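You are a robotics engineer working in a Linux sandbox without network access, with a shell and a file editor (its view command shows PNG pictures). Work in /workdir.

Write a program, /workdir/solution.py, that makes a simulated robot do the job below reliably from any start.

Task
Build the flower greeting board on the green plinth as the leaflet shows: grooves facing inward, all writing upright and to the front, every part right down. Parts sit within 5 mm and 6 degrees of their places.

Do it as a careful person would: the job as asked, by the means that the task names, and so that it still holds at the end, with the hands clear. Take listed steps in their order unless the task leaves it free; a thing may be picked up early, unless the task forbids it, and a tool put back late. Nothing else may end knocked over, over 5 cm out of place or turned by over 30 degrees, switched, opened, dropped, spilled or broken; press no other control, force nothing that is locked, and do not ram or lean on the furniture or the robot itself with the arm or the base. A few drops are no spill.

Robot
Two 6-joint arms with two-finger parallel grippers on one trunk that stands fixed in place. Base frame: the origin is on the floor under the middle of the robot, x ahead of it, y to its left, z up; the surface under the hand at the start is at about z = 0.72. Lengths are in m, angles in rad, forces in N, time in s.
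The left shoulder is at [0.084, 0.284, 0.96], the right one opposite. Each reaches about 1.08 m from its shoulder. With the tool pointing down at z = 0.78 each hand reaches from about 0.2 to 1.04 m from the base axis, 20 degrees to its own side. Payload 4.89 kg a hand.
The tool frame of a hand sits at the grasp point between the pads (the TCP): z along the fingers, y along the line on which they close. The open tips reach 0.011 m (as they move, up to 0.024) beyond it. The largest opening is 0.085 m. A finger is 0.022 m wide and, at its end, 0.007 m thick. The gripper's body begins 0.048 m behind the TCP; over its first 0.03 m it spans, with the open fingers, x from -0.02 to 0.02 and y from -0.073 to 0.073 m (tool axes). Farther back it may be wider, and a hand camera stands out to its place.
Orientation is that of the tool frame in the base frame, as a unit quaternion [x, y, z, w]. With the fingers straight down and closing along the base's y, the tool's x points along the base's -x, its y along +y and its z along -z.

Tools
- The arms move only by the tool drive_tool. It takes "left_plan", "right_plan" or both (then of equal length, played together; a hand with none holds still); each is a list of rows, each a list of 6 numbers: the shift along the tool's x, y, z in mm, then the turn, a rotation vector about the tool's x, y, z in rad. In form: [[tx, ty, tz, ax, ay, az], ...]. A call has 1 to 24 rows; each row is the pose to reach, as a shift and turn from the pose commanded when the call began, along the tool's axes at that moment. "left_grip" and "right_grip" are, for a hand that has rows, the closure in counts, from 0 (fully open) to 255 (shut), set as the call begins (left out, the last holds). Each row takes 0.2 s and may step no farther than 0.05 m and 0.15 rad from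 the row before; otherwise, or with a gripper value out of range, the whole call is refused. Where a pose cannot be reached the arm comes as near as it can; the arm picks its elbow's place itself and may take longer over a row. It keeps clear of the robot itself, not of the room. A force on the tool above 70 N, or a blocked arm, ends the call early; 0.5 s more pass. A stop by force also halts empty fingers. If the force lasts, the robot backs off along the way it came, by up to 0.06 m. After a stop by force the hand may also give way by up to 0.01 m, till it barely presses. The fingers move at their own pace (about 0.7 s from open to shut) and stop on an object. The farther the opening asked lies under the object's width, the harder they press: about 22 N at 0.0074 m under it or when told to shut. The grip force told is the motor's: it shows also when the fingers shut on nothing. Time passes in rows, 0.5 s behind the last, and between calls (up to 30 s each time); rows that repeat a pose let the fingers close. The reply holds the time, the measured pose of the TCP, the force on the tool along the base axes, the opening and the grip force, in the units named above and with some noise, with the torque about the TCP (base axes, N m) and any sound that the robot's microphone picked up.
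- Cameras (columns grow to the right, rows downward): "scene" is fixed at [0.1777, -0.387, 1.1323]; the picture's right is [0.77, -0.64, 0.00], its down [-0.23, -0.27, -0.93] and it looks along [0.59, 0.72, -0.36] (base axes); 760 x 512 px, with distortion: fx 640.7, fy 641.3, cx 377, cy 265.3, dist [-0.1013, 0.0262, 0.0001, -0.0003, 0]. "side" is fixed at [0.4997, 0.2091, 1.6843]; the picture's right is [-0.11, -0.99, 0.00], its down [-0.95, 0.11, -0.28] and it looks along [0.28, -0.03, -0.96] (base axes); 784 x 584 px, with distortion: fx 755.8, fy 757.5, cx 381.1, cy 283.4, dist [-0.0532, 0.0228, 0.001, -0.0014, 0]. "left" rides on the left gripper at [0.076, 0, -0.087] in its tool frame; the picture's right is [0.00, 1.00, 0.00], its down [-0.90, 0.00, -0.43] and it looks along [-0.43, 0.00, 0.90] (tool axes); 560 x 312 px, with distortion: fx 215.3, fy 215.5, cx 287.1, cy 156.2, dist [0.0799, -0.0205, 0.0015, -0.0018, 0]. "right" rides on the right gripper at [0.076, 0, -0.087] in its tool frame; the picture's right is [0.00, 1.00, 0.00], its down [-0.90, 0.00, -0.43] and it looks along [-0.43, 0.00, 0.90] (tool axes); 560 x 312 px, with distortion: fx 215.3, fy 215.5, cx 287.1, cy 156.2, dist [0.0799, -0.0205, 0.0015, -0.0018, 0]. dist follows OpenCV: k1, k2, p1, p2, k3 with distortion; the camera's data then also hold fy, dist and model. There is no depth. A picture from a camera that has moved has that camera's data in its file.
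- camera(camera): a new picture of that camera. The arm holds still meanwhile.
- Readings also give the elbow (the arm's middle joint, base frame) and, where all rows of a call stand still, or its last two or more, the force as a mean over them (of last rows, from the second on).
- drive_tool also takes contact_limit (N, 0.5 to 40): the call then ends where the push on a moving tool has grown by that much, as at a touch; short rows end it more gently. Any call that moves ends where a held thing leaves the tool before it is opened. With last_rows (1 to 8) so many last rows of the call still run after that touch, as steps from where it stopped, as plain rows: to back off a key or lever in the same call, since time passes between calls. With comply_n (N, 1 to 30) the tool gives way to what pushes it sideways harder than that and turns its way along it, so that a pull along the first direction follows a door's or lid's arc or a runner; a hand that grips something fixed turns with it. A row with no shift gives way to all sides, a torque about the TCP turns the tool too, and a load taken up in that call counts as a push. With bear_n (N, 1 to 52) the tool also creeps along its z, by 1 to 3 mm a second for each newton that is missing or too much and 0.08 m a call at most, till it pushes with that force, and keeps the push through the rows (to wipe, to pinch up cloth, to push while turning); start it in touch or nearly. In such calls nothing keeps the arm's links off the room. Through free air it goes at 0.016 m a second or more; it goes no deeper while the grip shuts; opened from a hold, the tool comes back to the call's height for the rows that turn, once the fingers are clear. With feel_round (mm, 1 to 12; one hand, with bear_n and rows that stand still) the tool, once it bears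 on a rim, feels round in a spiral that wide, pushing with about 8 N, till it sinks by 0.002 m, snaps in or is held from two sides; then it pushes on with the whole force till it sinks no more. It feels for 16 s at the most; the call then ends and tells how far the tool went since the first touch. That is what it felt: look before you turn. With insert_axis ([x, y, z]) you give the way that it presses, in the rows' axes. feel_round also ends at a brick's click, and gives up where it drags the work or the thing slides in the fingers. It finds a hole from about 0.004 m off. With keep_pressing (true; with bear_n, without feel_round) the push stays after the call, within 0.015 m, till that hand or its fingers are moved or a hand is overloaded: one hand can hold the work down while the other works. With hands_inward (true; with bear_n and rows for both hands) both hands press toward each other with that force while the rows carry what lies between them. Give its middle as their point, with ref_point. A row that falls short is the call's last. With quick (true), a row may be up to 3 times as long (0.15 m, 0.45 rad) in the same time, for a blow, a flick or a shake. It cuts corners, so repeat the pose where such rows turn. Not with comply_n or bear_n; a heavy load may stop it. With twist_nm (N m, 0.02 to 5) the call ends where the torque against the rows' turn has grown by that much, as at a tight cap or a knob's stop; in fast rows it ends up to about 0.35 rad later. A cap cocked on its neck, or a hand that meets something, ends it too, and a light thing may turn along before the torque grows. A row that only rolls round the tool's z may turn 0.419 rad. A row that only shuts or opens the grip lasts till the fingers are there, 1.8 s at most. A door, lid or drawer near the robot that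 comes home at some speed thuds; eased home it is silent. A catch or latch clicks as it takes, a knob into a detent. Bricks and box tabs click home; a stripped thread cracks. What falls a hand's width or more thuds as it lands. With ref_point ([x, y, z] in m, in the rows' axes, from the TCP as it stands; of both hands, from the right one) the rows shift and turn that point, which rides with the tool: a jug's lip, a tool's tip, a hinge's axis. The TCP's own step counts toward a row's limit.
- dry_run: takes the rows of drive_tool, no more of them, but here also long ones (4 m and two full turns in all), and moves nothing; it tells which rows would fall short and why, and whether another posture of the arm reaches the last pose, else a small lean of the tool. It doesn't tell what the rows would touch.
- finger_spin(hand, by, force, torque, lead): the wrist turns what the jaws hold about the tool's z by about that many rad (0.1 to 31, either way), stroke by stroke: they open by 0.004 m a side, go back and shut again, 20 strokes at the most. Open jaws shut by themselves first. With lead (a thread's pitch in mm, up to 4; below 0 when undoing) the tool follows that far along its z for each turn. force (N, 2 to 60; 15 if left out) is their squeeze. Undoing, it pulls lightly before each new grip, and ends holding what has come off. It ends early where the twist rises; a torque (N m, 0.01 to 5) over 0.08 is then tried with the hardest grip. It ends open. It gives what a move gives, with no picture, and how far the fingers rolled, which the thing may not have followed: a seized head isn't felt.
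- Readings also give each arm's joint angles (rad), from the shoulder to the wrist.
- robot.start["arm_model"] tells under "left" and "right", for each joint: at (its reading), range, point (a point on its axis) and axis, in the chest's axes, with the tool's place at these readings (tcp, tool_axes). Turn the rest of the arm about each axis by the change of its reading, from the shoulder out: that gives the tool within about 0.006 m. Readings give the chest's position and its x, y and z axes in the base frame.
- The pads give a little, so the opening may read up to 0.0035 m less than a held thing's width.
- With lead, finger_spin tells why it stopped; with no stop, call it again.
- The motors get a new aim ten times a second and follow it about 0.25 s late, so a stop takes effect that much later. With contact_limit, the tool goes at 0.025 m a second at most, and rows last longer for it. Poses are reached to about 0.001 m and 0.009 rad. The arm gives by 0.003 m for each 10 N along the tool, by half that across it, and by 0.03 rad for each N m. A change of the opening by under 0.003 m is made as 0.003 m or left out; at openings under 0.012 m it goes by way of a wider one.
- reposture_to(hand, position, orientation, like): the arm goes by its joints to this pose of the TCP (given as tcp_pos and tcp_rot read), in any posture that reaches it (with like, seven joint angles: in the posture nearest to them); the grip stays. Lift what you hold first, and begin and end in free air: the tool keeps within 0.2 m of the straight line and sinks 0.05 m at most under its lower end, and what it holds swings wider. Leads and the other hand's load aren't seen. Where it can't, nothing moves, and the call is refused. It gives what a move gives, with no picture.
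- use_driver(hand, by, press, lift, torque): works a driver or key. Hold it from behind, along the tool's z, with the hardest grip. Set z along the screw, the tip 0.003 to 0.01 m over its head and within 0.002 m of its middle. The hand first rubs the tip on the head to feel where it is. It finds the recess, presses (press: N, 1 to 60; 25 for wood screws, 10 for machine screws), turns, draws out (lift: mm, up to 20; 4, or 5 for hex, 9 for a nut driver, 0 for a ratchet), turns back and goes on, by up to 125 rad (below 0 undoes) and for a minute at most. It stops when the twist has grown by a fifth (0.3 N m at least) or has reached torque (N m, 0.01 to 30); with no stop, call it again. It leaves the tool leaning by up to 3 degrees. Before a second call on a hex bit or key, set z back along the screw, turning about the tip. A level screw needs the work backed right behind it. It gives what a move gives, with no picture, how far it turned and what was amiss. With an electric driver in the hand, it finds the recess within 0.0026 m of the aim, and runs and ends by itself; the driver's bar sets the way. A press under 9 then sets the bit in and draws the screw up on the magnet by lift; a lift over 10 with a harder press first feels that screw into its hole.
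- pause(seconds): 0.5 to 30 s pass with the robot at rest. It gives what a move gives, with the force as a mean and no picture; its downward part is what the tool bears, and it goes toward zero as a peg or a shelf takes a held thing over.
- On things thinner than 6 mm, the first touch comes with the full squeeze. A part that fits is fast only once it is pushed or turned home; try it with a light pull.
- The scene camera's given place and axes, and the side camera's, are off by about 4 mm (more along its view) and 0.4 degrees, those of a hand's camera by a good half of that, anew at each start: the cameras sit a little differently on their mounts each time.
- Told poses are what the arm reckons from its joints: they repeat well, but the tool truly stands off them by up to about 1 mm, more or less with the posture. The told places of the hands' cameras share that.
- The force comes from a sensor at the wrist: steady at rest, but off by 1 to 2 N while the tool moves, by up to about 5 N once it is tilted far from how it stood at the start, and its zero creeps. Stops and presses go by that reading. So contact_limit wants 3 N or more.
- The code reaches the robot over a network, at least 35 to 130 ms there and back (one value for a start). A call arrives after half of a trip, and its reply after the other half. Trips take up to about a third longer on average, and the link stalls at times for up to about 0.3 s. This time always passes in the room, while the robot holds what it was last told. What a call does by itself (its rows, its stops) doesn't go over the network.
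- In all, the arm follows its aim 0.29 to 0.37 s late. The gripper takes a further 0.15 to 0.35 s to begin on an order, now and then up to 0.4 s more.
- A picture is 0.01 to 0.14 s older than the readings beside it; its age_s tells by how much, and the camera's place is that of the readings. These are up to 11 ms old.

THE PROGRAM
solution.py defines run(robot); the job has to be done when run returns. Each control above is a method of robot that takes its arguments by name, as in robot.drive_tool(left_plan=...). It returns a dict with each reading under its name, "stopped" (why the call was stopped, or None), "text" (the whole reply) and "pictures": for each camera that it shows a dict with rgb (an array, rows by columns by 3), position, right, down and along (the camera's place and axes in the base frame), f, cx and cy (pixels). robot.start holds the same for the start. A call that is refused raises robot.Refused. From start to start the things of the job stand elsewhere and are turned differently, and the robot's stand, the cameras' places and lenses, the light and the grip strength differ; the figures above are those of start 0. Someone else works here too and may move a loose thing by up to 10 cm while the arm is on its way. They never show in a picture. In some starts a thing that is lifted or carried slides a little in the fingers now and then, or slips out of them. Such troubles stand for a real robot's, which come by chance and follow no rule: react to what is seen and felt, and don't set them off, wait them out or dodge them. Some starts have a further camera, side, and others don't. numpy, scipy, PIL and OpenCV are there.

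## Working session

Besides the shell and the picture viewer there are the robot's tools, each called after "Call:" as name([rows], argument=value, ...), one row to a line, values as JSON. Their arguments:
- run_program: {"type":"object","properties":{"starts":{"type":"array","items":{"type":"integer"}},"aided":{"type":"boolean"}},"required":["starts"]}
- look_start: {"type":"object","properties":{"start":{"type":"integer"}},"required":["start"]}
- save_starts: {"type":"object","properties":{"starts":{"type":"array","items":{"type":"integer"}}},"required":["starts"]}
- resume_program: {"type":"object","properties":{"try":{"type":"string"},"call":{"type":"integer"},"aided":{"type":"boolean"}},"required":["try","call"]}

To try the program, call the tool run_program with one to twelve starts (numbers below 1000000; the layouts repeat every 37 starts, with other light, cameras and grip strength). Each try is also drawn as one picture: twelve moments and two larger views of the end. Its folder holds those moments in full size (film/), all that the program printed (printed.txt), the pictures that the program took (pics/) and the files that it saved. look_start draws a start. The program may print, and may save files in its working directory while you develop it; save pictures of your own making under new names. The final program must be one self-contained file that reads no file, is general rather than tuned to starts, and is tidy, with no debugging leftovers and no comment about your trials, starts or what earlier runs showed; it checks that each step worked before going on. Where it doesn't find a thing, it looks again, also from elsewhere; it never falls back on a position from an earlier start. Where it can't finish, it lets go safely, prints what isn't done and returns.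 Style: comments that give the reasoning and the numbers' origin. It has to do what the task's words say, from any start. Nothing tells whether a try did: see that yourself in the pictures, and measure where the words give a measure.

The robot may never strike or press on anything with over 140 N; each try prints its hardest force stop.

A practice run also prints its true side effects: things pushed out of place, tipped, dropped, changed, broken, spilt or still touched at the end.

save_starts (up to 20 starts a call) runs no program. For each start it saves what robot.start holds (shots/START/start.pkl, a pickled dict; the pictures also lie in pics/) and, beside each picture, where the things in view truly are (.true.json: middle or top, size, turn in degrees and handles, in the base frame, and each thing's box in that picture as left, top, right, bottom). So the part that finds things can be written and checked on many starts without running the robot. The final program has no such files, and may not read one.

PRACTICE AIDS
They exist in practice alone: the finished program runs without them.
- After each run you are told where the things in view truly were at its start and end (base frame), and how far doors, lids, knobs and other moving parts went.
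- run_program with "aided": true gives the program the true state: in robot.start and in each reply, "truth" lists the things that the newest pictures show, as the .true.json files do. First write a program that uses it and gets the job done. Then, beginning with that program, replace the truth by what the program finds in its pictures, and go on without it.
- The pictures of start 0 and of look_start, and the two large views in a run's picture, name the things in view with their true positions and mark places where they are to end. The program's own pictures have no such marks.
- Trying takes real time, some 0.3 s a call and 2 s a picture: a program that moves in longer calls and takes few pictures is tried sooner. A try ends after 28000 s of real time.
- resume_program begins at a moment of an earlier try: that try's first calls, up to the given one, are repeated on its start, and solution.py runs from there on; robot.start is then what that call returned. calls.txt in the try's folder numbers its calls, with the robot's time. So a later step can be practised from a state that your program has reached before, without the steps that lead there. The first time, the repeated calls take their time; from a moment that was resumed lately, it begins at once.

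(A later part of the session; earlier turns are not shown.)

Call:
run_program(starts=[3,6,9,20], aided=true)

```text
start 3: the program ran to its end; ended at 1696 s after 870 calls; force stops 0; side effects: none; picture: runs/017_start3/film.png
truly, at the start (base frame, m): green plinth middle [0.789, 0.151, 0.734], turned -90.0 degrees; red lettered panel middle [0.618, 0.355, 0.759], turned -90.0 degrees; blue lettered panel middle [0.682, 0.355, 0.759], turned -90.0 degrees; gold grooved post middle [0.735, -0.065, 0.812], turned -180.0 degrees; yellow posy middle [0.909, -0.047, 0.748], turned 65.0 degrees; gold grooved post middle [0.735, -0.145, 0.812], turned -180.0 degrees; yellow posy middle [0.841, -0.101, 0.748], turned 46.0 degrees; pink flower crown middle [0.634, 0.076, 0.751], turned 106.0 degrees; white name card middle [0.62, -0.105, 0.745], turned -90.0 degrees; narrow pink petal cup middle [0.695, -0.242, 0.749], turned -90.0 degrees; sleeve with two leaves middle [0.695, -0.325, 0.747], turned -90.0 degrees; stem with a brass nut middle [0.777, -0.242, 0.772], turned -90.0 degrees; wide red petal cup middle [0.777, -0.33, 0.747], turned -90.0 degrees; flower board leaflet middle [0.958, 0.248, 0.853], turned -91.0 degrees; pale green calyx middle [0.695, -0.412, 0.738], turned -90.0 degrees
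truly, at the end (base frame, m): green plinth middle [0.789, 0.151, 0.734], turned -90.0 degrees; red lettered panel middle [0.809, 0.151, 0.781], turned -91.0 degrees; blue lettered panel middle [0.809, 0.152, 0.847], turned -90.0 degrees; gold grooved post middle [0.81, 0.251, 0.812], turned -90.0 degrees; yellow posy middle [0.761, 0.064, 0.756], turned 43.0 degrees; gold grooved post middle [0.808, 0.051, 0.812], turned 90.0 degrees; yellow posy middle [0.762, 0.239, 0.756], turned 179.0 degrees; pink flower crown middle [0.809, 0.151, 0.914], turned 89.0 degrees; white name card middle [0.76, 0.152, 0.758], turned -91.0 degrees; narrow pink petal cup middle [0.695, -0.242, 0.749], turned -90.0 degrees; sleeve with two leaves middle [0.695, -0.325, 0.747], turned -90.0 degrees; stem with a brass nut middle [0.777, -0.242, 0.772], turned -90.0 degrees
the red panel slipped out of the left hand; trying again
the posy slipped out of the right hand; trying again
the left posy does not go in; trying again
the left posy does not go in; trying again
the left posy does not go in; trying again
the right arm did not get through: stopped in row 18 (right hand): the arm was blocked (forearm on something outside); the commanded pose is now the measured one; trying again
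the name card slipped out of the left hand; trying again
the fingers missed the name card; trying again
the fingers missed the name card; trying again
the fingers missed the name card; trying again
no hold suits the name card; trying again
The board is built.

start 6: the program ran to its end; ended at 1677 s after 763 calls; force stops 0; side effects: none; picture: runs/017_start6/film.png
truly, at the start (base frame, m): green plinth middle [0.454, 0.648, 0.734], turned -36.0 degrees; red lettered panel middle [0.221, 0.653, 0.759], turned -45.0 degrees; blue lettered panel middle [0.267, 0.698, 0.759], turned -45.0 degrees; gold grooved post middle [0.601, 0.438, 0.812], turned -135.0 degrees; yellow posy middle [0.528, 0.285, 0.748], turned 79.0 degrees; gold grooved post middle [0.658, 0.382, 0.812], turned -135.0 degrees; yellow posy middle [0.561, 0.509, 0.748], turned 43.0 degrees; pink flower crown middle [0.389, 0.48, 0.751], turned -48.0 degrees; white name card middle [0.548, 0.329, 0.745], turned -45.0 degrees; flower board leaflet middle [0.544, 0.833, 0.853], turned -48.0 degrees; sleeve with two leaves middle [0.757, 0.226, 0.747], turned -45.0 degrees; narrow pink petal cup middle [0.698, 0.285, 0.749], turned -45.0 degrees; pale green calyx middle [0.818, 0.165, 0.738], turned -45.0 degrees; white battery with a red end middle [0.824, 0.053, 0.733], turned -45.0 degrees; stem with a brass nut middle [0.756, 0.343, 0.772], turned -45.0 degrees; wide red petal cup middle [0.818, 0.281, 0.747], turned -45.0 degrees
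truly, at the end (base frame, m): green plinth middle [0.454, 0.648, 0.734], turned -36.0 degrees; red lettered panel middle [0.465, 0.664, 0.781], turned -36.0 degrees; blue lettered panel middle [0.465, 0.664, 0.847], turned -36.0 degrees; gold grooved post middle [0.384, 0.723, 0.812], turned -36.0 degrees; yellow posy middle [0.508, 0.573, 0.756], turned 85.0 degrees; gold grooved post middle [0.546, 0.605, 0.812], turned 144.0 degrees; yellow posy middle [0.366, 0.677, 0.756], turned 118.0 degrees; pink flower crown middle [0.465, 0.664, 0.914], turned -36.0 degrees; white name card middle [0.486, 0.379, 0.752], turned -44.0 degrees; narrow pink petal cup middle [0.698, 0.285, 0.749], turned -45.0 degrees; sleeve with two leaves middle [0.757, 0.226, 0.747], turned -45.0 degrees; stem with a brass nut middle [0.756, 0.343, 0.772], turned -45.0 degrees; wide red petal cup middle [0.818, 0.281, 0.747], turned -45.0 degrees; pale green calyx middle [0.818, 0.165, 0.738], turned -45.0 degrees; cream light bud middle [0.875, 0.224, 0.752], turned -45.0 degrees; white battery with a red end middle [0.824, 0.053, 0.733], turned -45.0 degrees
the red panel slipped out of the left hand; trying again
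the posy slipped out of the left hand; trying again
the posy slipped out of the right hand; trying again
the name card slipped out of the left hand; trying again
the name card has moved; trying again
the name card is nowhere to be seen; trying again
the name card is nowhere to be seen; trying again
the name card is nowhere to be seen; trying again
the name card is nowhere to be seen; trying again
the name card is nowhere to be seen; trying again
the name card is nowhere to be seen; trying again
Stopped: the name card is nowhere to be seen.
Not done: name card.

start 9: the program ran to its end; ended at 1100 s after 529 calls; force stops 0; side effects: none; picture: runs/017_start9/film.png
truly, at the start (base frame, m): green plinth middle [0.842, -0.274, 0.734], turned -144.0 degrees; red lettered panel middle [0.9, 0.027, 0.759], turned -135.0 degrees; blue lettered panel middle [0.945, -0.019, 0.759], turned -135.0 degrees; gold grooved post middle [0.686, -0.353, 0.812], turned 135.0 degrees; yellow posy middle [0.565, -0.254, 0.748], turned 171.0 degrees; gold grooved post middle [0.629, -0.41, 0.812], turned 135.0 degrees; yellow posy middle [0.737, -0.202, 0.748], turned 85.0 degrees; pink flower crown middle [0.694, -0.147, 0.751], turned -135.0 degrees; white name card middle [0.576, -0.3, 0.745], turned -135.0 degrees; narrow pink petal cup middle [0.533, -0.45, 0.749], turned -135.0 degrees; stem with a brass nut middle [0.591, -0.508, 0.772], turned -135.0 degrees; sleeve with two leaves middle [0.474, -0.509, 0.747], turned -135.0 degrees; wide red petal cup middle [0.528, -0.57, 0.747], turned -135.0 degrees; pale green calyx middle [0.412, -0.571, 0.738], turned -135.0 degrees; cream light bud middle [0.472, -0.627, 0.752], turned -135.0 degrees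; white battery with a red end middle [0.301, -0.576, 0.733], turned -135.0 degrees
truly, at the end (base frame, m): green plinth middle [0.842, -0.274, 0.734], turned -144.0 degrees; red lettered panel middle [0.853, -0.29, 0.781], turned -144.0 degrees; blue lettered panel middle [0.853, -0.29, 0.847], turned -144.0 degrees; gold grooved post middle [0.772, -0.349, 0.812], turned 36.0 degrees; yellow posy middle [0.754, -0.303, 0.756], turned -164.0 degrees; gold grooved post middle [0.934, -0.231, 0.812], turned -144.0 degrees; yellow posy middle [0.897, -0.199, 0.756], turned 172.0 degrees; pink flower crown middle [0.854, -0.29, 0.914], turned -144.0 degrees; white name card middle [0.824, -0.249, 0.758], turned -144.0 degrees; narrow pink petal cup middle [0.533, -0.45, 0.749], turned -135.0 degrees; stem with a brass nut middle [0.591, -0.508, 0.772], turned -135.0 degrees
the red panel slipped out of the right hand; trying again
the posy slipped out of the right hand; trying again
the name card slipped out of the right hand; trying again
The board is built.

start 20: the program ran to its end; ended at 1127 s after 564 calls; force stops 0; side effects: none; picture: runs/017_start20/film.png
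truly, at the start (base frame, m): green plinth middle [0.838, 0.168, 0.734], turned -89.0 degrees; red lettered panel middle [0.668, 0.355, 0.759], turned -90.0 degrees; blue lettered panel middle [0.732, 0.355, 0.759], turned -90.0 degrees; gold grooved post middle [0.785, -0.065, 0.812], turned -180.0 degrees; yellow posy middle [0.915, -0.044, 0.748], turned -139.0 degrees; gold grooved post middle [0.785, -0.145, 0.812], turned -180.0 degrees; yellow posy middle [0.721, 0.079, 0.748], turned -53.0 degrees; pink flower crown middle [0.653, 0.094, 0.751], turned -96.0 degrees; white name card middle [0.67, -0.105, 0.745], turned -90.0 degrees; narrow pink petal cup middle [0.745, -0.242, 0.749], turned -90.0 degrees; sleeve with two leaves middle [0.745, -0.325, 0.747], turned -90.0 degrees; stem with a brass nut middle [0.827, -0.242, 0.772], turned -90.0 degrees; pale green calyx middle [0.745, -0.412, 0.738], turned -90.0 degrees; wide red petal cup middle [0.827, -0.33, 0.747], turned -90.0 degrees
truly, at the end (base frame, m): green plinth middle [0.839, 0.168, 0.734], turned -89.0 degrees; red lettered panel middle [0.859, 0.169, 0.781], turned 91.0 degrees; blue lettered panel middle [0.859, 0.169, 0.847], turned -89.0 degrees; gold grooved post middle [0.857, 0.268, 0.812], turned -89.0 degrees; yellow posy middle [0.812, 0.08, 0.756], turned -165.0 degrees; gold grooved post middle [0.86, 0.068, 0.812], turned 91.0 degrees; yellow posy middle [0.809, 0.255, 0.756], turned -138.0 degrees; pink flower crown middle [0.859, 0.169, 0.914], turned -89.0 degrees; white name card middle [0.809, 0.167, 0.758], turned -89.0 degrees; narrow pink petal cup middle [0.745, -0.242, 0.749], turned -90.0 degrees; sleeve with two leaves middle [0.745, -0.325, 0.747], turned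 -90.0 degrees
the red panel slipped out of the left hand; trying again
the red panel has moved; trying again
no hold suits the red panel; trying again
the posy slipped out of the left hand; trying again
the name card slipped out of the left hand; trying again
The board is built.
```

```bash
cd /workdir; ls runs | tail -20; wc -l dev/src/*.py
```

```text
011_start2
012_start1
012_start2
012_start35
013_start14
013_start2
013_start23
013_start29
013_start35
013_start8
014_start29
015_start29
016_start23
016_start29
016_start35
016_start8
017_start20
017_start3
017_start6
017_start9
   178 dev/src/10_base.py
    97 dev/src/20_arm_shape.py
   121 dev/src/30_view.py
   194 dev/src/40_shapes.py
   174 dev/src/50_fit.py
   212 dev/src/60_room.py
   275 dev/src/70_arm.py
   107 dev/src/80_grasp.py
   138 dev/src/85_find.py
   550 dev/src/90_job.py
  2046 total
```

```bash
cd /workdir/dev; cat src/90_job.py
```

```text
# ----------------------------------------------------------------------------------------- the job

class Step:
    """A part, its seat in the plinth's frame (mm), and how far it slides down to get there (mm)."""

    def __init__(self, name, shape, place, depth, axes=UPRIGHT):
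        self.name, self.part = name, Thing(shape, np.eye(4))
        self.seat, self.depth = pose(np.array(place) / 1000, axes), depth / 1000
        self.between_posts = shape in (RED_PANEL, BLUE_PANEL, CROWN)

    def costs(self, arm, plinth, obstacles):
        """What each grasp would cost this arm at each of the seats, with the plinth at that frame."""
        tools, widths, _ = grasps_of(self.part.shape)
        seats = plinth @ self.seat @ self.part.shape.symmetry
        return awkwardness(arm, seats[:, None] @ tools, widths, self.depth + HOVER, obstacles)


def leaflet_steps():
    post_foot, post_top = PLINTH_TOP - SOCKET_DEPTH, PLINTH_TOP - SOCKET_DEPTH + POST_LENGTH
    red_foot, blue_foot = PLINTH_TOP, PLINTH_TOP + PANEL_HEIGHT
    return [Step("left post", POST, (-SOCKET_X, SOCKET_Y, post_foot), SOCKET_DEPTH),
            Step("right post", POST, (SOCKET_X, SOCKET_Y, post_foot), SOCKET_DEPTH, turn(Z, np.pi)),
            Step("red panel", RED_PANEL, (0, SOCKET_Y, red_foot), post_top - red_foot),
            Step("blue panel", BLUE_PANEL, (0, SOCKET_Y, blue_foot), post_top - blue_foot),
            Step("crown", CROWN, (0, SOCKET_Y, post_top - CROWN_DEPTH), CROWN_DEPTH),
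            Step("left posy", POSY, (-HOLE_X, HOLE_Y, PLINTH_TOP - HOLE_DEPTH), HOLE_DEPTH),
            Step("right posy", POSY, (HOLE_X, HOLE_Y, PLINTH_TOP - HOLE_DEPTH), HOLE_DEPTH),
            Step("name card", CARD, (0, SLOT_Y, PLINTH_TOP - SLOT_DEPTH), SLOT_DEPTH)]


HOVER = 0.018    # a held part is measured this far above the mouth that it goes into
DOUBT = 0.002    # how well the things next to the fingers are known
LEEWAY = 0.04    # how far the plinth may be shifted: short of the 5 cm that count as out of place
HAND_OVER = 6.0  # the cost of passing a part on: more than any direct way


def held_belief(arm, slack=1.0):
    """A held part can slide along the pads, most easily downward, and swing between them. Across them it has
    little room, and they set it square: flat faces well, narrow edges less well, a posy's round head not at all."""
    part, pads, wobble = arm.held, arm.tool @ pose((tip_reach(arm.gap) - 0.012) * Z), 0.05
    pads = pads @ pose(axes=turn(Y, np.arctan2(pads[2, 0], pads[2, 2])))  # z as nearly up as it goes
    if part.shape is not POSY:
        hold = inverse(pads) @ part.frame
        across = hold[:3, abs(hold[1, :3]).argmax()]
        hold = pose(axes=turn(np.cross(across, Y), np.sign(across[1]))) @ hold
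        part.frame = pads @ shifted(hold, -apply(hold, part.shape.middle) * Y)
        wobble = 0.025 if arm.gap > 0.036 else 0.006
    return part, pads, (0.0012 * slack, 0.001, 0.004, wobble, 0.025 * slack, wobble)


class Job:
    def __init__(self, robot):
        self.rig = Rig(robot)
        self.finder, self.plinth, self.steps = Finder(self.rig), Thing(PLINTH, np.eye(4)), leaflet_steps()
        self.done, self.leans, self.leeway = [], [], LEEWAY

    @property
    def room(self):
        return self.rig.room

    # ---- the plinth

    def find_plinth(self):
        """Finds the plinth anew. With parts built in, it is the whole that is looked for."""
        if not self.done:
            self.finder.find(self.plinth, height=0.07)
            if not self.plinth.sides_known:
                raise PlinthMoved("the plinth's front cannot be told")
            return
        members = [self.plinth] + [step.part for step in self.done]
        solids = PLINTH.solids + [solid.at(step.seat) for step in self.done for solid in step.part.shape.solids]
        boxes = sum((step.part.shape.boxes.at(step.seat) for step in self.done), PLINTH.boxes)
        board = Thing(Shape("board", solids, boxes, [UPRIGHT]), self.plinth.frame)
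        self.room.things = [thing for thing in self.room.things if thing not in members] + [board]
        try:
            views = self.finder.find(board)
            self.plinth.frame = board.frame
        except Trouble as trouble:
            raise PlinthMoved(trouble)
        finally:
            self.room.things = [thing for thing in self.room.things if thing is not board] + members
            self.seat_built_parts()
        fit([resting(self.plinth)], views, self.room.furnishings(self.plinth))
        self.seat_built_parts()

    def seat_built_parts(self):
        for step in self.done:
            step.part.frame = self.plinth.frame @ step.seat

    def check_plinth(self, views, before):
        if self.finder.has_moved(self.plinth, before, views):
            self.seat_built_parts()
            raise PlinthMoved("the plinth is not where it was")

    def calibrate(self):
        """Finds out how the cameras sit: seen from all sides, the plinth must come out in one place."""
        self.find_plinth()
        views = [view for arm in self.rig.arms for view in self.rig.looks_at(
            4, self.plinth.points, viewing_distance(PLINTH), [arm], ignoring=[self.plinth])]
        blockers = self.room.furnishings(self.plinth)
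        fit([resting(self.plinth)], views, blockers)
        if any(self.plinth.belied_by([view]) for view in views):
            raise Trouble("the plinth has moved")
        fit([resting(self.plinth)], views + self.rig.fixed_views(), blockers, calibrate=True)

    def front_cost(self, frame, doubt):
        """What the parts in front of the finished board would cost to set in, were the plinth at this frame."""
        board = sum((step.part.shape.boxes.at(step.seat) for step in self.steps[:5]), PLINTH.boxes).at(frame)
        obstacles = (self.room.obstacles(self.plinth, *(step.part for step in self.steps), doubt=doubt)
                     + board.grown((doubt, doubt, 0)))
        return sum(min((step.costs(arm, frame, obstacles) + grasps_of(step.part.shape)[2]).min()
                       for arm in self.rig.arms) for step in self.steps[5:])

    def make_room(self):
        """A plinth that faces the leaflet may leave the hand too little room or reach for the posies and
        the card. Then it is drawn forward, and turned a little, as far as that helps and the way is clear."""
        frame, others = self.plinth.frame, self.room.furnishings(self.plinth) + self.room.clutter
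        if self.leeway < 0.01 or np.isfinite(self.front_cost(frame, 2 * DOUBT)):
            return
        far_side, options = np.sign(frame[:3, 1] @ self.room.bench[:3, 1]), []
        for swing in (0, -3, 3, -6, 6):  # rad for each m; at 6 it turns about a point just beyond its end
            way = np.array([nudged(frame, (0, -far_side * by, 0, 0, 0, swing * by))
                            for by in np.arange(0, self.leeway + 0.001, 0.005)])
            gaps = PLINTH.boxes.gaps(way, others)
            way = way[np.logical_and.accumulate(gaps >= min(gaps[0] - 0.001, 0.006))]
            options.append((self.front_cost(way[-1], DOUBT) if len(way) > 2 else np.inf, way))
        cost, way = min(options, key=lambda option: option[0])
        if cost < self.front_cost(frame, DOUBT):
            self.push_plinth(way, far_side)

    def push_plinth(self, way, far_side):
        """Slides the plinth through these frames. It is too wide to grip, so the open fingers reach behind
        it and push; with two contacts it follows their turn."""
        rig, before = self.rig, self.plinth.frame
        # The near corners of the tips go 3 mm behind the far face, half way down it.
        contact, behind = PLINTH.size * (0, 0.5 * far_side, 0.5), pose(0.003 * far_side * Y)
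        grasps = np.array([pose(contact, turn(X, -far_side * lean) @ pointing_down(side * QUARTER))
                           @ pose(-0.011 * side * far_side * X - tip_reach(FULL_GAP) * Z)
                           for lean in (0, 0.15, 0.3, 0.45) for side in (1, -1)])
        choices = [(cost, arm, grasp) for arm in rig.arms for grasp, cost in zip(
            grasps, awkwardness(arm, before @ behind @ grasps, FULL_GAP, 0.03, self.room.obstacles()))
            if np.isfinite(cost) and arm.free(way @ grasp, hand_boxes(FULL_GAP), self.room.obstacles(self.plinth), 0).all()]
        for _, arm, grasp in sorted(choices, key=lambda choice: choice[0]):
            if self.reach_for(arm, self.plinth, behind @ grasp, FULL_GAP, [before @ grasp, way[-1] @ grasp]):
                last = [rig.look(name) for name in rig.cameras]
                self.fit_with_board([], last)
                self.check_plinth(last, before)
                if not rig.drive(arm, [before @ behind @ grasp], 0.005, touch=5):
                    self.leeway -= apart(before, way[-1])[0]
                    rig.drive(arm, [way[-1] @ grasp], 0.002, touch=12)  # it slides with about 3 N
                    self.plinth.frame = arm.tool @ inverse(grasp)
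                off = shifted(arm.tool, 0.004 * far_side * before[:3, 1])
                rig.drive(arm, [off, drawn_back(off)], 0.01)
                return self.find_plinth()

    def fit_with_board(self, beliefs, views, leans=()):
        """Fits parts together with the plinth, which cancels the cameras' errors between them. For each of
        the `leans`, a post is fitted along: it can do no more than tilt in its socket, from that pose."""
        beliefs = [*beliefs, resting(self.plinth)]
        for step, (lean, spread) in zip(self.steps, leans):
            step.part.frame = self.plinth.frame @ lean
            socket = step.part.frame @ pose(SOCKET_DEPTH / 2000 * Z)
            beliefs.append((step.part, socket, (0.0005, 0.0005, 0.0003, spread, spread, 0.01)))
        fit(beliefs, views, self.room.furnishings(*(belief[0] for belief in beliefs)))

    def measure_posts(self):
        """Their tops may stand some 5 mm off, more than a groove or the crown takes up. It needs looks from
        several sides to tell."""
        before, posts = self.plinth.frame, [step.part for step in self.steps[:2]]
        points = np.concatenate([thing.points for thing in (self.plinth, *posts)])
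        views = self.rig.looks_at(3, points, 0.27, self.rig.arms, ignoring=[self.plinth, *posts]) + self.rig.fixed_views()
        for _ in range(2):  # the second time round, the sockets are where the plinth was found
            self.fit_with_board([], views, [(step.seat, 0.015) for step in self.steps[:2]])
        self.check_plinth(views, before)
        self.leans = [(inverse(self.plinth.frame) @ post.frame, 0.008) for post in posts]

    def seats(self, step):
        return self.plinth.frame @ step.seat @ step.part.shape.symmetry

    def entry(self, step, seat):
        """The seat, moved so that the part meets its mouth: posts have play, so their tops are taken as seen."""
        if not step.between_posts:
            return seat
        left, right = (apply(each.part.frame, POST_LENGTH / 1000 * Z) for each in self.steps[:2])
        along = unit((right - left) * (1, 1, 0))
        along *= np.sign(along @ seat[:3, 0])
        return pose((*(left + right)[:2] / 2, seat[2, 3]), np.c_[along, np.cross(Z, along), Z])

    def sits(self, step, views):
        """Whether the views show the part right down in its seat and the right way round.
        The limits are a little tighter than the task's 5 mm and 6 degrees."""
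        shape = step.part.shape
        probe = Thing(shape, self.plinth.frame @ step.seat)
        self.room.things.remove(step.part)
        self.fit_with_board([(probe, probe.frame, SWAY)], views)
        self.room.things.append(step.part)
        seat = self.plinth.frame @ step.seat
        foot = shape.corners[shape.corners[:, 2] < 0.001]
        off = apply(probe.frame, foot) - apply(seat, foot)
        lean = np.arccos(min(probe.frame[2, 2], 1))
        scores = side_scores(probe, views, self.room.furnishings(step.part)) if len(shape.marks) else [0]
        good = (probe.match() > FOUND and np.linalg.norm(off[:, :2], axis=1).max() < 0.0045
                and off[:, 2].mean() < 0.0025 and lean < 0.1 and max(scores) - scores[0] < 0.3)
        if good:
            step.part.frame = probe.frame
        return good

    # ---- taking a part

    def placing_costs(self, arm, step):
        return step.costs(arm, self.plinth.frame, self.room.obstacles(step.part, doubt=DOUBT))

    def wishes(self, arm, step):
        """What each grasp is worth to an arm that takes the part over; one that can't place it passes it back."""
        return np.minimum(self.placing_costs(arm, step).min(0), HAND_OVER) + grasps_of(step.part.shape)[2]

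    def pick_choices(self, step, lift):
        """Grasps, the cheapest first, with which the part can be lifted and then placed or passed on."""
        rig, part = self.rig, step.part
        tools, widths, own_costs = grasps_of(part.shape)
        grasps, choices = part.shape.symmetry[:, None] @ tools, []
        placing = {arm: self.placing_costs(arm, step) for arm in rig.arms}
        if not np.isfinite(list(placing.values())).any():
            raise Trouble(f"no hand has room to set the {step.name} in")
        for arm in rig.arms:
            costs = awkwardness(arm, part.frame @ grasps, widths, lift, self.room.obstacles(part, doubt=DOUBT))
            passing = HAND_OVER * (1 if np.isfinite(placing[rig.other(arm)]).any() else 2) + rig.random.random(len(tools))
            onward = np.minimum(placing[arm].min(0), passing) if part.sides_known else passing
            costs += own_costs + onward + 0.1 * rig.random.random(costs.shape)
            choices += [(costs[s, i], arm, s, i, onward[i] < passing[i]) for s, i in np.argwhere(np.isfinite(costs))]
        choices.sort(key=lambda choice: choice[0])
        for _ in range(25):
            if not choices:
                return
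            _, arm, s, i, direct = choices[0]
            grasp, width, hold = grasps[s, i], widths[i], inverse(grasps[s, i])
            # Should this one fail, so would those that are much like it.
            alike = ((np.linalg.norm(grasps[..., :3, :3] - grasp[:3, :3], axis=(2, 3)) < 0.3)
                     & (np.linalg.norm(grasps[..., :3, 3] - grasp[:3, 3], axis=2) < 0.02))
            choices = [choice for choice in choices if choice[1] is not arm or not alike[choice[2:4]]]
            if direct:
                goal = shifted(self.seats(step)[placing[arm][:, i].argmin()] @ tools[i], (step.depth + HOVER) * Z)
            else:
                taker_costs = np.minimum(placing[rig.other(arm)].min(0), HAND_OVER) + own_costs
                goal = next((frame @ grasp for frame, _, _ in meetings(rig, arm, hold, width, part, taker_costs)), None)
            carried = hand_boxes(width) + part.shape.boxes.at(hold)
            if goal is not None and rig.way(arm, shifted(part.frame @ grasp, lift * Z), goal, carried,
                                            self.room.obstacles(part), part, hold):
                yield arm, grasp, width
< truncated lines 252-273 >
....gap))], 0.002)
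            rig.grip(arm, width - 0.01)  # 7.4 mm under the width gives the full squeeze
            if abs(arm.gap - width) > min(0.006, 0.7 * width):
                rig.grip(arm, opening_for(width))
                raise Trouble(f"the fingers missed the {part.shape.name}")
        except Trouble:
            rig.drive(arm, [drawn_back(arm.tool)], 0.01)
            raise
        arm.held = part
        held_belief(arm)

    def pick(self, step, views):
        """Takes the part and lifts it clear; returns the arm."""
        rig, part, lift = self.rig, step.part, lift_for(step.part, self.room)
        for arm, grasp, width in self.pick_choices(step, lift):
            tool = part.frame @ grasp
            if self.reach_for(arm, part, grasp, width, [tool, shifted(tool, lift * Z)]):
                last, before = [rig.look(name) for name in rig.cameras], part.frame
                fit([(part, before, SWAY)], views + last, self.room.furnishings(part), reach=4)
                if self.finder.has_moved(part, before, last):
                    raise Trouble(f"the {part.shape.name} has moved")
                self.close_on(arm, part, grasp, width)
                self.lift(arm, shifted(arm.tool, lift * Z))
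                return arm
        raise Trouble(f"no hand can take the {part.shape.name} where it is")

    def lift(self, arm, tool):
        """Draws the held part out by feel. If it is jammed in the board, all of that (7 N) would come along,
        so then it is put back and let go. The kit's blocks are fixed and take more."""
        low, name = arm.tool, arm.held.shape.name
        in_board = PLINTH.boxes.at(self.plinth.frame).distance(np.r_[arm.held.middle[:2], BENCH_Z]) < 0
        if self.rig.drive(arm, [tool], 0.005, touch=4.5 if in_board else 15):
            self.rig.drive(arm, [low], 0.005, touch=8)
            self.let_go(arm)
            raise Trouble(f"the {name} is stuck")

    def let_go(self, arm):
        width, arm.held = arm.gap, None
        self.rig.grip(arm, opening_for(width))
        self.rig.drive(arm, [drawn_back(arm.tool)], 0.01)

    # ---- a part in the hand

    def gauge(self, arm, views, fitter):
        """Measures how the part lies in the fingers. Some slides hardly show in the pictures, so it is taken
        to have moved little unless more fits clearly better. For the case that it has slid too far for its
        edges to be found, the pose along the pads that covers most of its colours is tried as well."""
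        part, (_, pads, spread) = arm.held, held_belief(arm, 4)
        expected = part.frame
        steps = self.rig.random.normal(0, 1, (1500, 6)) * np.multiply(spread, (2, 0, 2, 1, 3, 1))
        steps[::4, 0] *= 4  # a long part may also have been taken off its middle
        slid = np.array([nudged(pads, step) for step in steps]) @ inverse(pads) @ expected
        slid = slid[Search(part, views, self.room, 2).score(slid).argmax()]
        results = []
        for part.frame, slack, charge in ((expected, 1, 0), (expected, 4, 0.06), (slid, 4, 0.15)):
            fitter(held_belief(arm, slack))
            results.append((part.match() - charge, part.frame))
        _, part.frame = max(results, key=lambda result: result[0])
        fitter(held_belief(arm))
        if part.match() < FOUND - 0.1:
            part.frame = expected
            raise Trouble(f"the {part.shape.name} cannot be made out in the fingers")

    def inspect(self, arm):
        """Has the other hand look at the held part."""
        part = arm.held
        views = [self.rig.look(arm.name)] + self.finder.look_closely(part, 2)
        self.gauge(arm, views, lambda belief: fit([belief], views, self.room.furnishings(part)))
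        if not part.sides_known:
            self.finder.tell_sides(part, views, lambda: held_belief(arm))

    def hand_over(self, giver, step):
        """Passes the part to the other hand, unless a look at it shows that the giver can place it after all.
        Returns the arm that holds it."""
        rig, part, taker = self.rig, step.part, self.rig.other(giver)
        wishes = self.wishes(taker, step)

        def options():
            return itertools.islice(meetings(rig, giver, giver.hold, giver.gap, part, wishes), 6)

        for _ in range(3):
            if not any(rig.go(giver, frame @ inverse(giver.hold)) for frame, _, _ in options()):
                break
            self.inspect(giver)
            if not part.sides_known:
                continue
            if self.hover_choices(giver, step):
                return giver
            for frame, grasp, width in options():
                if np.allclose(frame, part.frame) and self.reach_for(taker, part, grasp, width):
                    self.close_on(taker, part, grasp, width)
                    self.let_go(giver)
                    return taker
        raise Trouble(f"the {part.shape.name} cannot be passed to the other hand")

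    def hover_choices(self, arm, step):
        """Which of the seats the arm can reach as it holds the part, the best first. The last 4 mm are left
        out, since a part drops that far by itself."""
        tools = pose(0.004 * Z) @ self.seats(step) @ inverse(arm.hold)
        costs = awkwardness(arm, tools, arm.gap, step.depth + HOVER - 0.004, self.room.obstacles(step.part))
        return [i for i in np.argsort(costs) if np.isfinite(costs[i])]

    def line_up(self, arm, step, index, watchers, offset):
        """Corrects the hovering part till the pictures show it over its mouth, or that far off it. Returns
        the tool's pose for that at the seat's height, or None if the arm cannot get there."""
        rig = self.rig
        for _ in range(4):
            views, before = [rig.look(name) for name in watchers], self.plinth.frame
            leans = self.leans if step.between_posts else ()
            self.gauge(arm, views, lambda belief: self.fit_with_board([belief], views, leans))
            self.check_plinth(views, before)
            if index not in self.hover_choices(arm, step):
                return None
            tool = shifted(self.entry(step, self.seats(step)[index]) @ inverse(arm.hold), offset)
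            hover = shifted(tool, (step.depth + HOVER) * Z)
            distance, angle = apart(arm.tool, hover)
            rig.drive(arm, [hover], 0.01)
            if distance < 0.004 and angle < 0.04:
                break
        return tool

    def set_in(self, arm, step):
        """Carries the part to its seat and lowers it. Returns the names of the cameras that watched,
        or None if the arm cannot do it with this hold."""
        rig, part, other = self.rig, step.part, self.rig.other(arm)
        for index in self.hover_choices(arm, step)[:4]:
            tool = self.seats(step)[index] @ inverse(arm.hold)
            if rig.go(arm, shifted(tool, (step.depth + HOVER) * Z), [tool, drawn_back(tool)]):
                break
        else:
            return None
        # The part can slide along the pads, which shows best to a camera that looks across them.
        foot = apply(part.frame, part.shape.corners[part.shape.corners[:, 2] < 0.001])
        across, watchers = arm.tool[:3, 1], [arm.name, *(name for name in rig.cameras if name not in HANDS)]
        points = np.r_[foot, foot - HOVER * Z, part.points[::3]]
        if rig.look_at(points, viewing_distance(part.shape), [other], facing=[across, -across], ignoring=[part],
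                       avoid=arm.sweep(lines([arm.tool, tool, drawn_back(tool)], 0.04, 0.2))):
            watchers.append(other.name)
        # The parts slide in with hardly any force, and more only wedges them. So where one does not go
        # in, it is measured again and then tried 2 mm to each side.
        for offset in 0.002 * np.array([0 * X, 0 * X, Y, -Y, X, -X]) @ self.plinth.frame[:3, :3].T:
            tool = self.line_up(arm, step, index, watchers, offset)
            if tool is None:
                return None
            # Once it is in, it heads for its true seat, which sets leaning posts upright.
            seated = self.seats(step)[index] @ inverse(arm.hold) if step.between_posts else tool
            if not rig.drive(arm, [shifted(tool, (step.depth - 0.008) * Z)], 0.002, touch=6):
                rig.drive(arm, [shifted(seated, -0.002 * Z)], 0.004, touch=10)  # 2 mm too low presses with 7 N
            if arm.tool[2, 3] < tool[2, 3] + 0.005:
                self.let_go(arm)
                return watchers
            self.lift(arm, shifted(tool, (step.depth + HOVER) * Z))
        raise PlinthMoved(f"the {step.name} does not go in")

    def set_down(self, arm):
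        """Puts the held part on a free spot of the bench, by feel: nearby, and as level and as upright as
        the hold allows."""
        rig, part, shape, count = self.rig, arm.held, arm.held.shape, 3000
        leans = np.c_[rig.random.normal(0, 1, (count, 2)) * rig.random.choice((0, 0.6), (count, 1)), np.zeros(count)]
        frames = np.tile(np.eye(4), (count, 1, 1))
        frames[:, :3, :3] = ((Rotation.from_rotvec(np.outer(rig.random.uniform(-np.pi, np.pi, count), Z))
                              * Rotation.from_rotvec(leans)).as_matrix() @ rig.random.choice(shape.rests, count)
                             @ rig.random.choice(np.r_[shape.likeness, shape.symmetry], count)[:, :3, :3])
        spots = apply(self.room.bench, rig.random.uniform((0.1, 0.08, 0.02), (0.8, 0.3, 0.02), (count, 3)))
        frames[:, :3, 3] = spots - frames[:, :3, :3] @ shape.middle * (1, 1, 0)
        frames[:, 2, 3] -= (shape.corners @ frames[:, 2, :3].T).min(0)
        costs = 3 * np.linalg.norm(leans, axis=1) + np.linalg.norm(spots - part.middle, axis=1) - frames[:, 2, 2]
        tools = frames[np.argsort(costs)] @ inverse(arm.hold)
        for tool in tools[arm.free(tools, arm.shape, self.room.obstacles(part), 0.018) & (tools[:, 2, 2] < -0.2)][:8]:
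            if rig.go(arm, tool, [drawn_back(tool)]):
                rig.drive(arm, [shifted(tool, -0.03 * Z)], 0.002, touch=4)
                return self.let_go(arm)
        raise Trouble(f"there is no room to put the {shape.name} down")

    # ---- the steps

    def attempt(self, step):
        """One go at a step, from wherever its part is now."""
        part = step.part
        arm = next((arm for arm in self.rig.arms if arm.held is part), None)
        if not arm:
            if not self.done:
                self.make_room()
            if step.between_posts:
                self.measure_posts()
            views = self.finder.find(part)
            if np.linalg.norm(part.middle - apply(self.plinth.frame @ step.seat, part.shape.middle)) < 0.015:
                if self.sits(step, views):
                    return
            arm = self.pick(step, views)
        for _ in range(3):
            watchers = part.sides_known and self.set_in(arm, step)
            if watchers:
                if not self.sits(step, [self.rig.look(name) for name in watchers]):
                    raise Trouble(f"the {step.name} does not seem to sit right")
                return
            arm = self.hand_over(arm, step)
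        raise Trouble(f"no hold suits the {step.name}")

    def rise(self):
        """Lifts each hand out of whatever it was close to, as far as it is free to, and opens the empty
        ones, whose fingers would block their cameras' view."""
        for arm in self.rig.arms:
            obstacles = self.room.obstacles(arm.held) + self.rig.other(arm).sweep([self.rig.other(arm).tool])
            poses = line(arm.tool, shifted(arm.tool, 0.06 * Z))
            good, gaps = arm.clearance(poses, arm.shape, obstacles)
            count = np.cumprod(good & (gaps > min(gaps[0] - 0.001, MARGIN))).sum()
            if count > 1 and gaps[0] < 0.025:
                self.rig.drive(arm, [poses[count - 1]], 0.005, touch=5)
            if not arm.held and arm.gap < 0.05 and arm.free(arm.tool[None], hand_boxes(FULL_GAP), obstacles, 0.005)[0]:
                self.rig.grip(arm, FULL_GAP)

    def persist(self, action, *arguments, tries=8):
        """Repeats an action till it gets through, clearing up after each trouble."""
        trouble, lost, held_through = None, False, 0
        for _ in range(tries):
            try:
                if trouble:
                    self.rise()
                if lost:
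                    self.find_plinth()
                lost = False
                for arm in self.rig.arms:
                    if arm.held and held_through >= 3:  # a fresh grasp may do better
                        self.set_down(arm)
                return action(*arguments)
            except SETBACKS as new:
                trouble, lost = new, lost or isinstance(new, PlinthMoved)
                held_through = held_through + 1 if any(arm.held for arm in self.rig.arms) else 0
                print(f"{trouble}; trying again")
        raise trouble

    def complete(self, step):
        self.persist(self.attempt, step)
        self.done.append(step)
        self.seat_built_parts()

    def review(self):
        """The steps that no longer look right on the finished board, where later ones may have upset them.
        The crown locks the posts and panels in, and sits only if they do."""
        parts, front = [step.part for step in self.steps], -self.plinth.frame[:3, 1]
        views = self.rig.looks_at(2, np.concatenate([part.points for part in parts]), 0.28, self.rig.arms,
                                  facing=[unit(front + 0.7 * Z)], ignoring=[self.plinth, *parts]) + self.rig.fixed_views()
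        return [step for step in self.steps[4:] if not self.sits(step, views)]

    def build(self):
        # Things of one colour mask each other, so the larger ones are looked for first.
        parts = sorted((step.part for step in self.steps), key=lambda part: -part.shape.length)
        self.persist(self.finder.survey, [self.plinth, *parts], tries=3)
        self.persist(self.calibrate)
        for step in self.steps:
            self.complete(step)
        for step in self.persist(self.review):
            self.done.remove(step)
            self.complete(step)

    def withdraw(self):
        """Leaves nothing in the hands, and the hands well clear of the board."""
        for arm in self.rig.arms:
            if arm.held:
                self.set_down(arm)
        board = Boxes.spanning([(-200, -130, 0), (200, 130, 330)]).at(self.plinth.frame)
        for arm in self.rig.arms:
            self.rig.make_way(arm, board + self.rig.other(arm).sweep([self.rig.other(arm).tool]))


def run(robot):
    job = None
    try:
        job = Job(robot)
        job.build()
    except SETBACKS as trouble:
        print(f"Stopped: {trouble}.")
    if job:
        with contextlib.suppress(*SETBACKS):
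            job.persist(job.withdraw, tries=3)
    missing = [step.name for step in job.steps if step not in job.done] if job else ["anything"]
    print(f"Not done: {', '.join(missing)}." if missing else "The board is built.")
```

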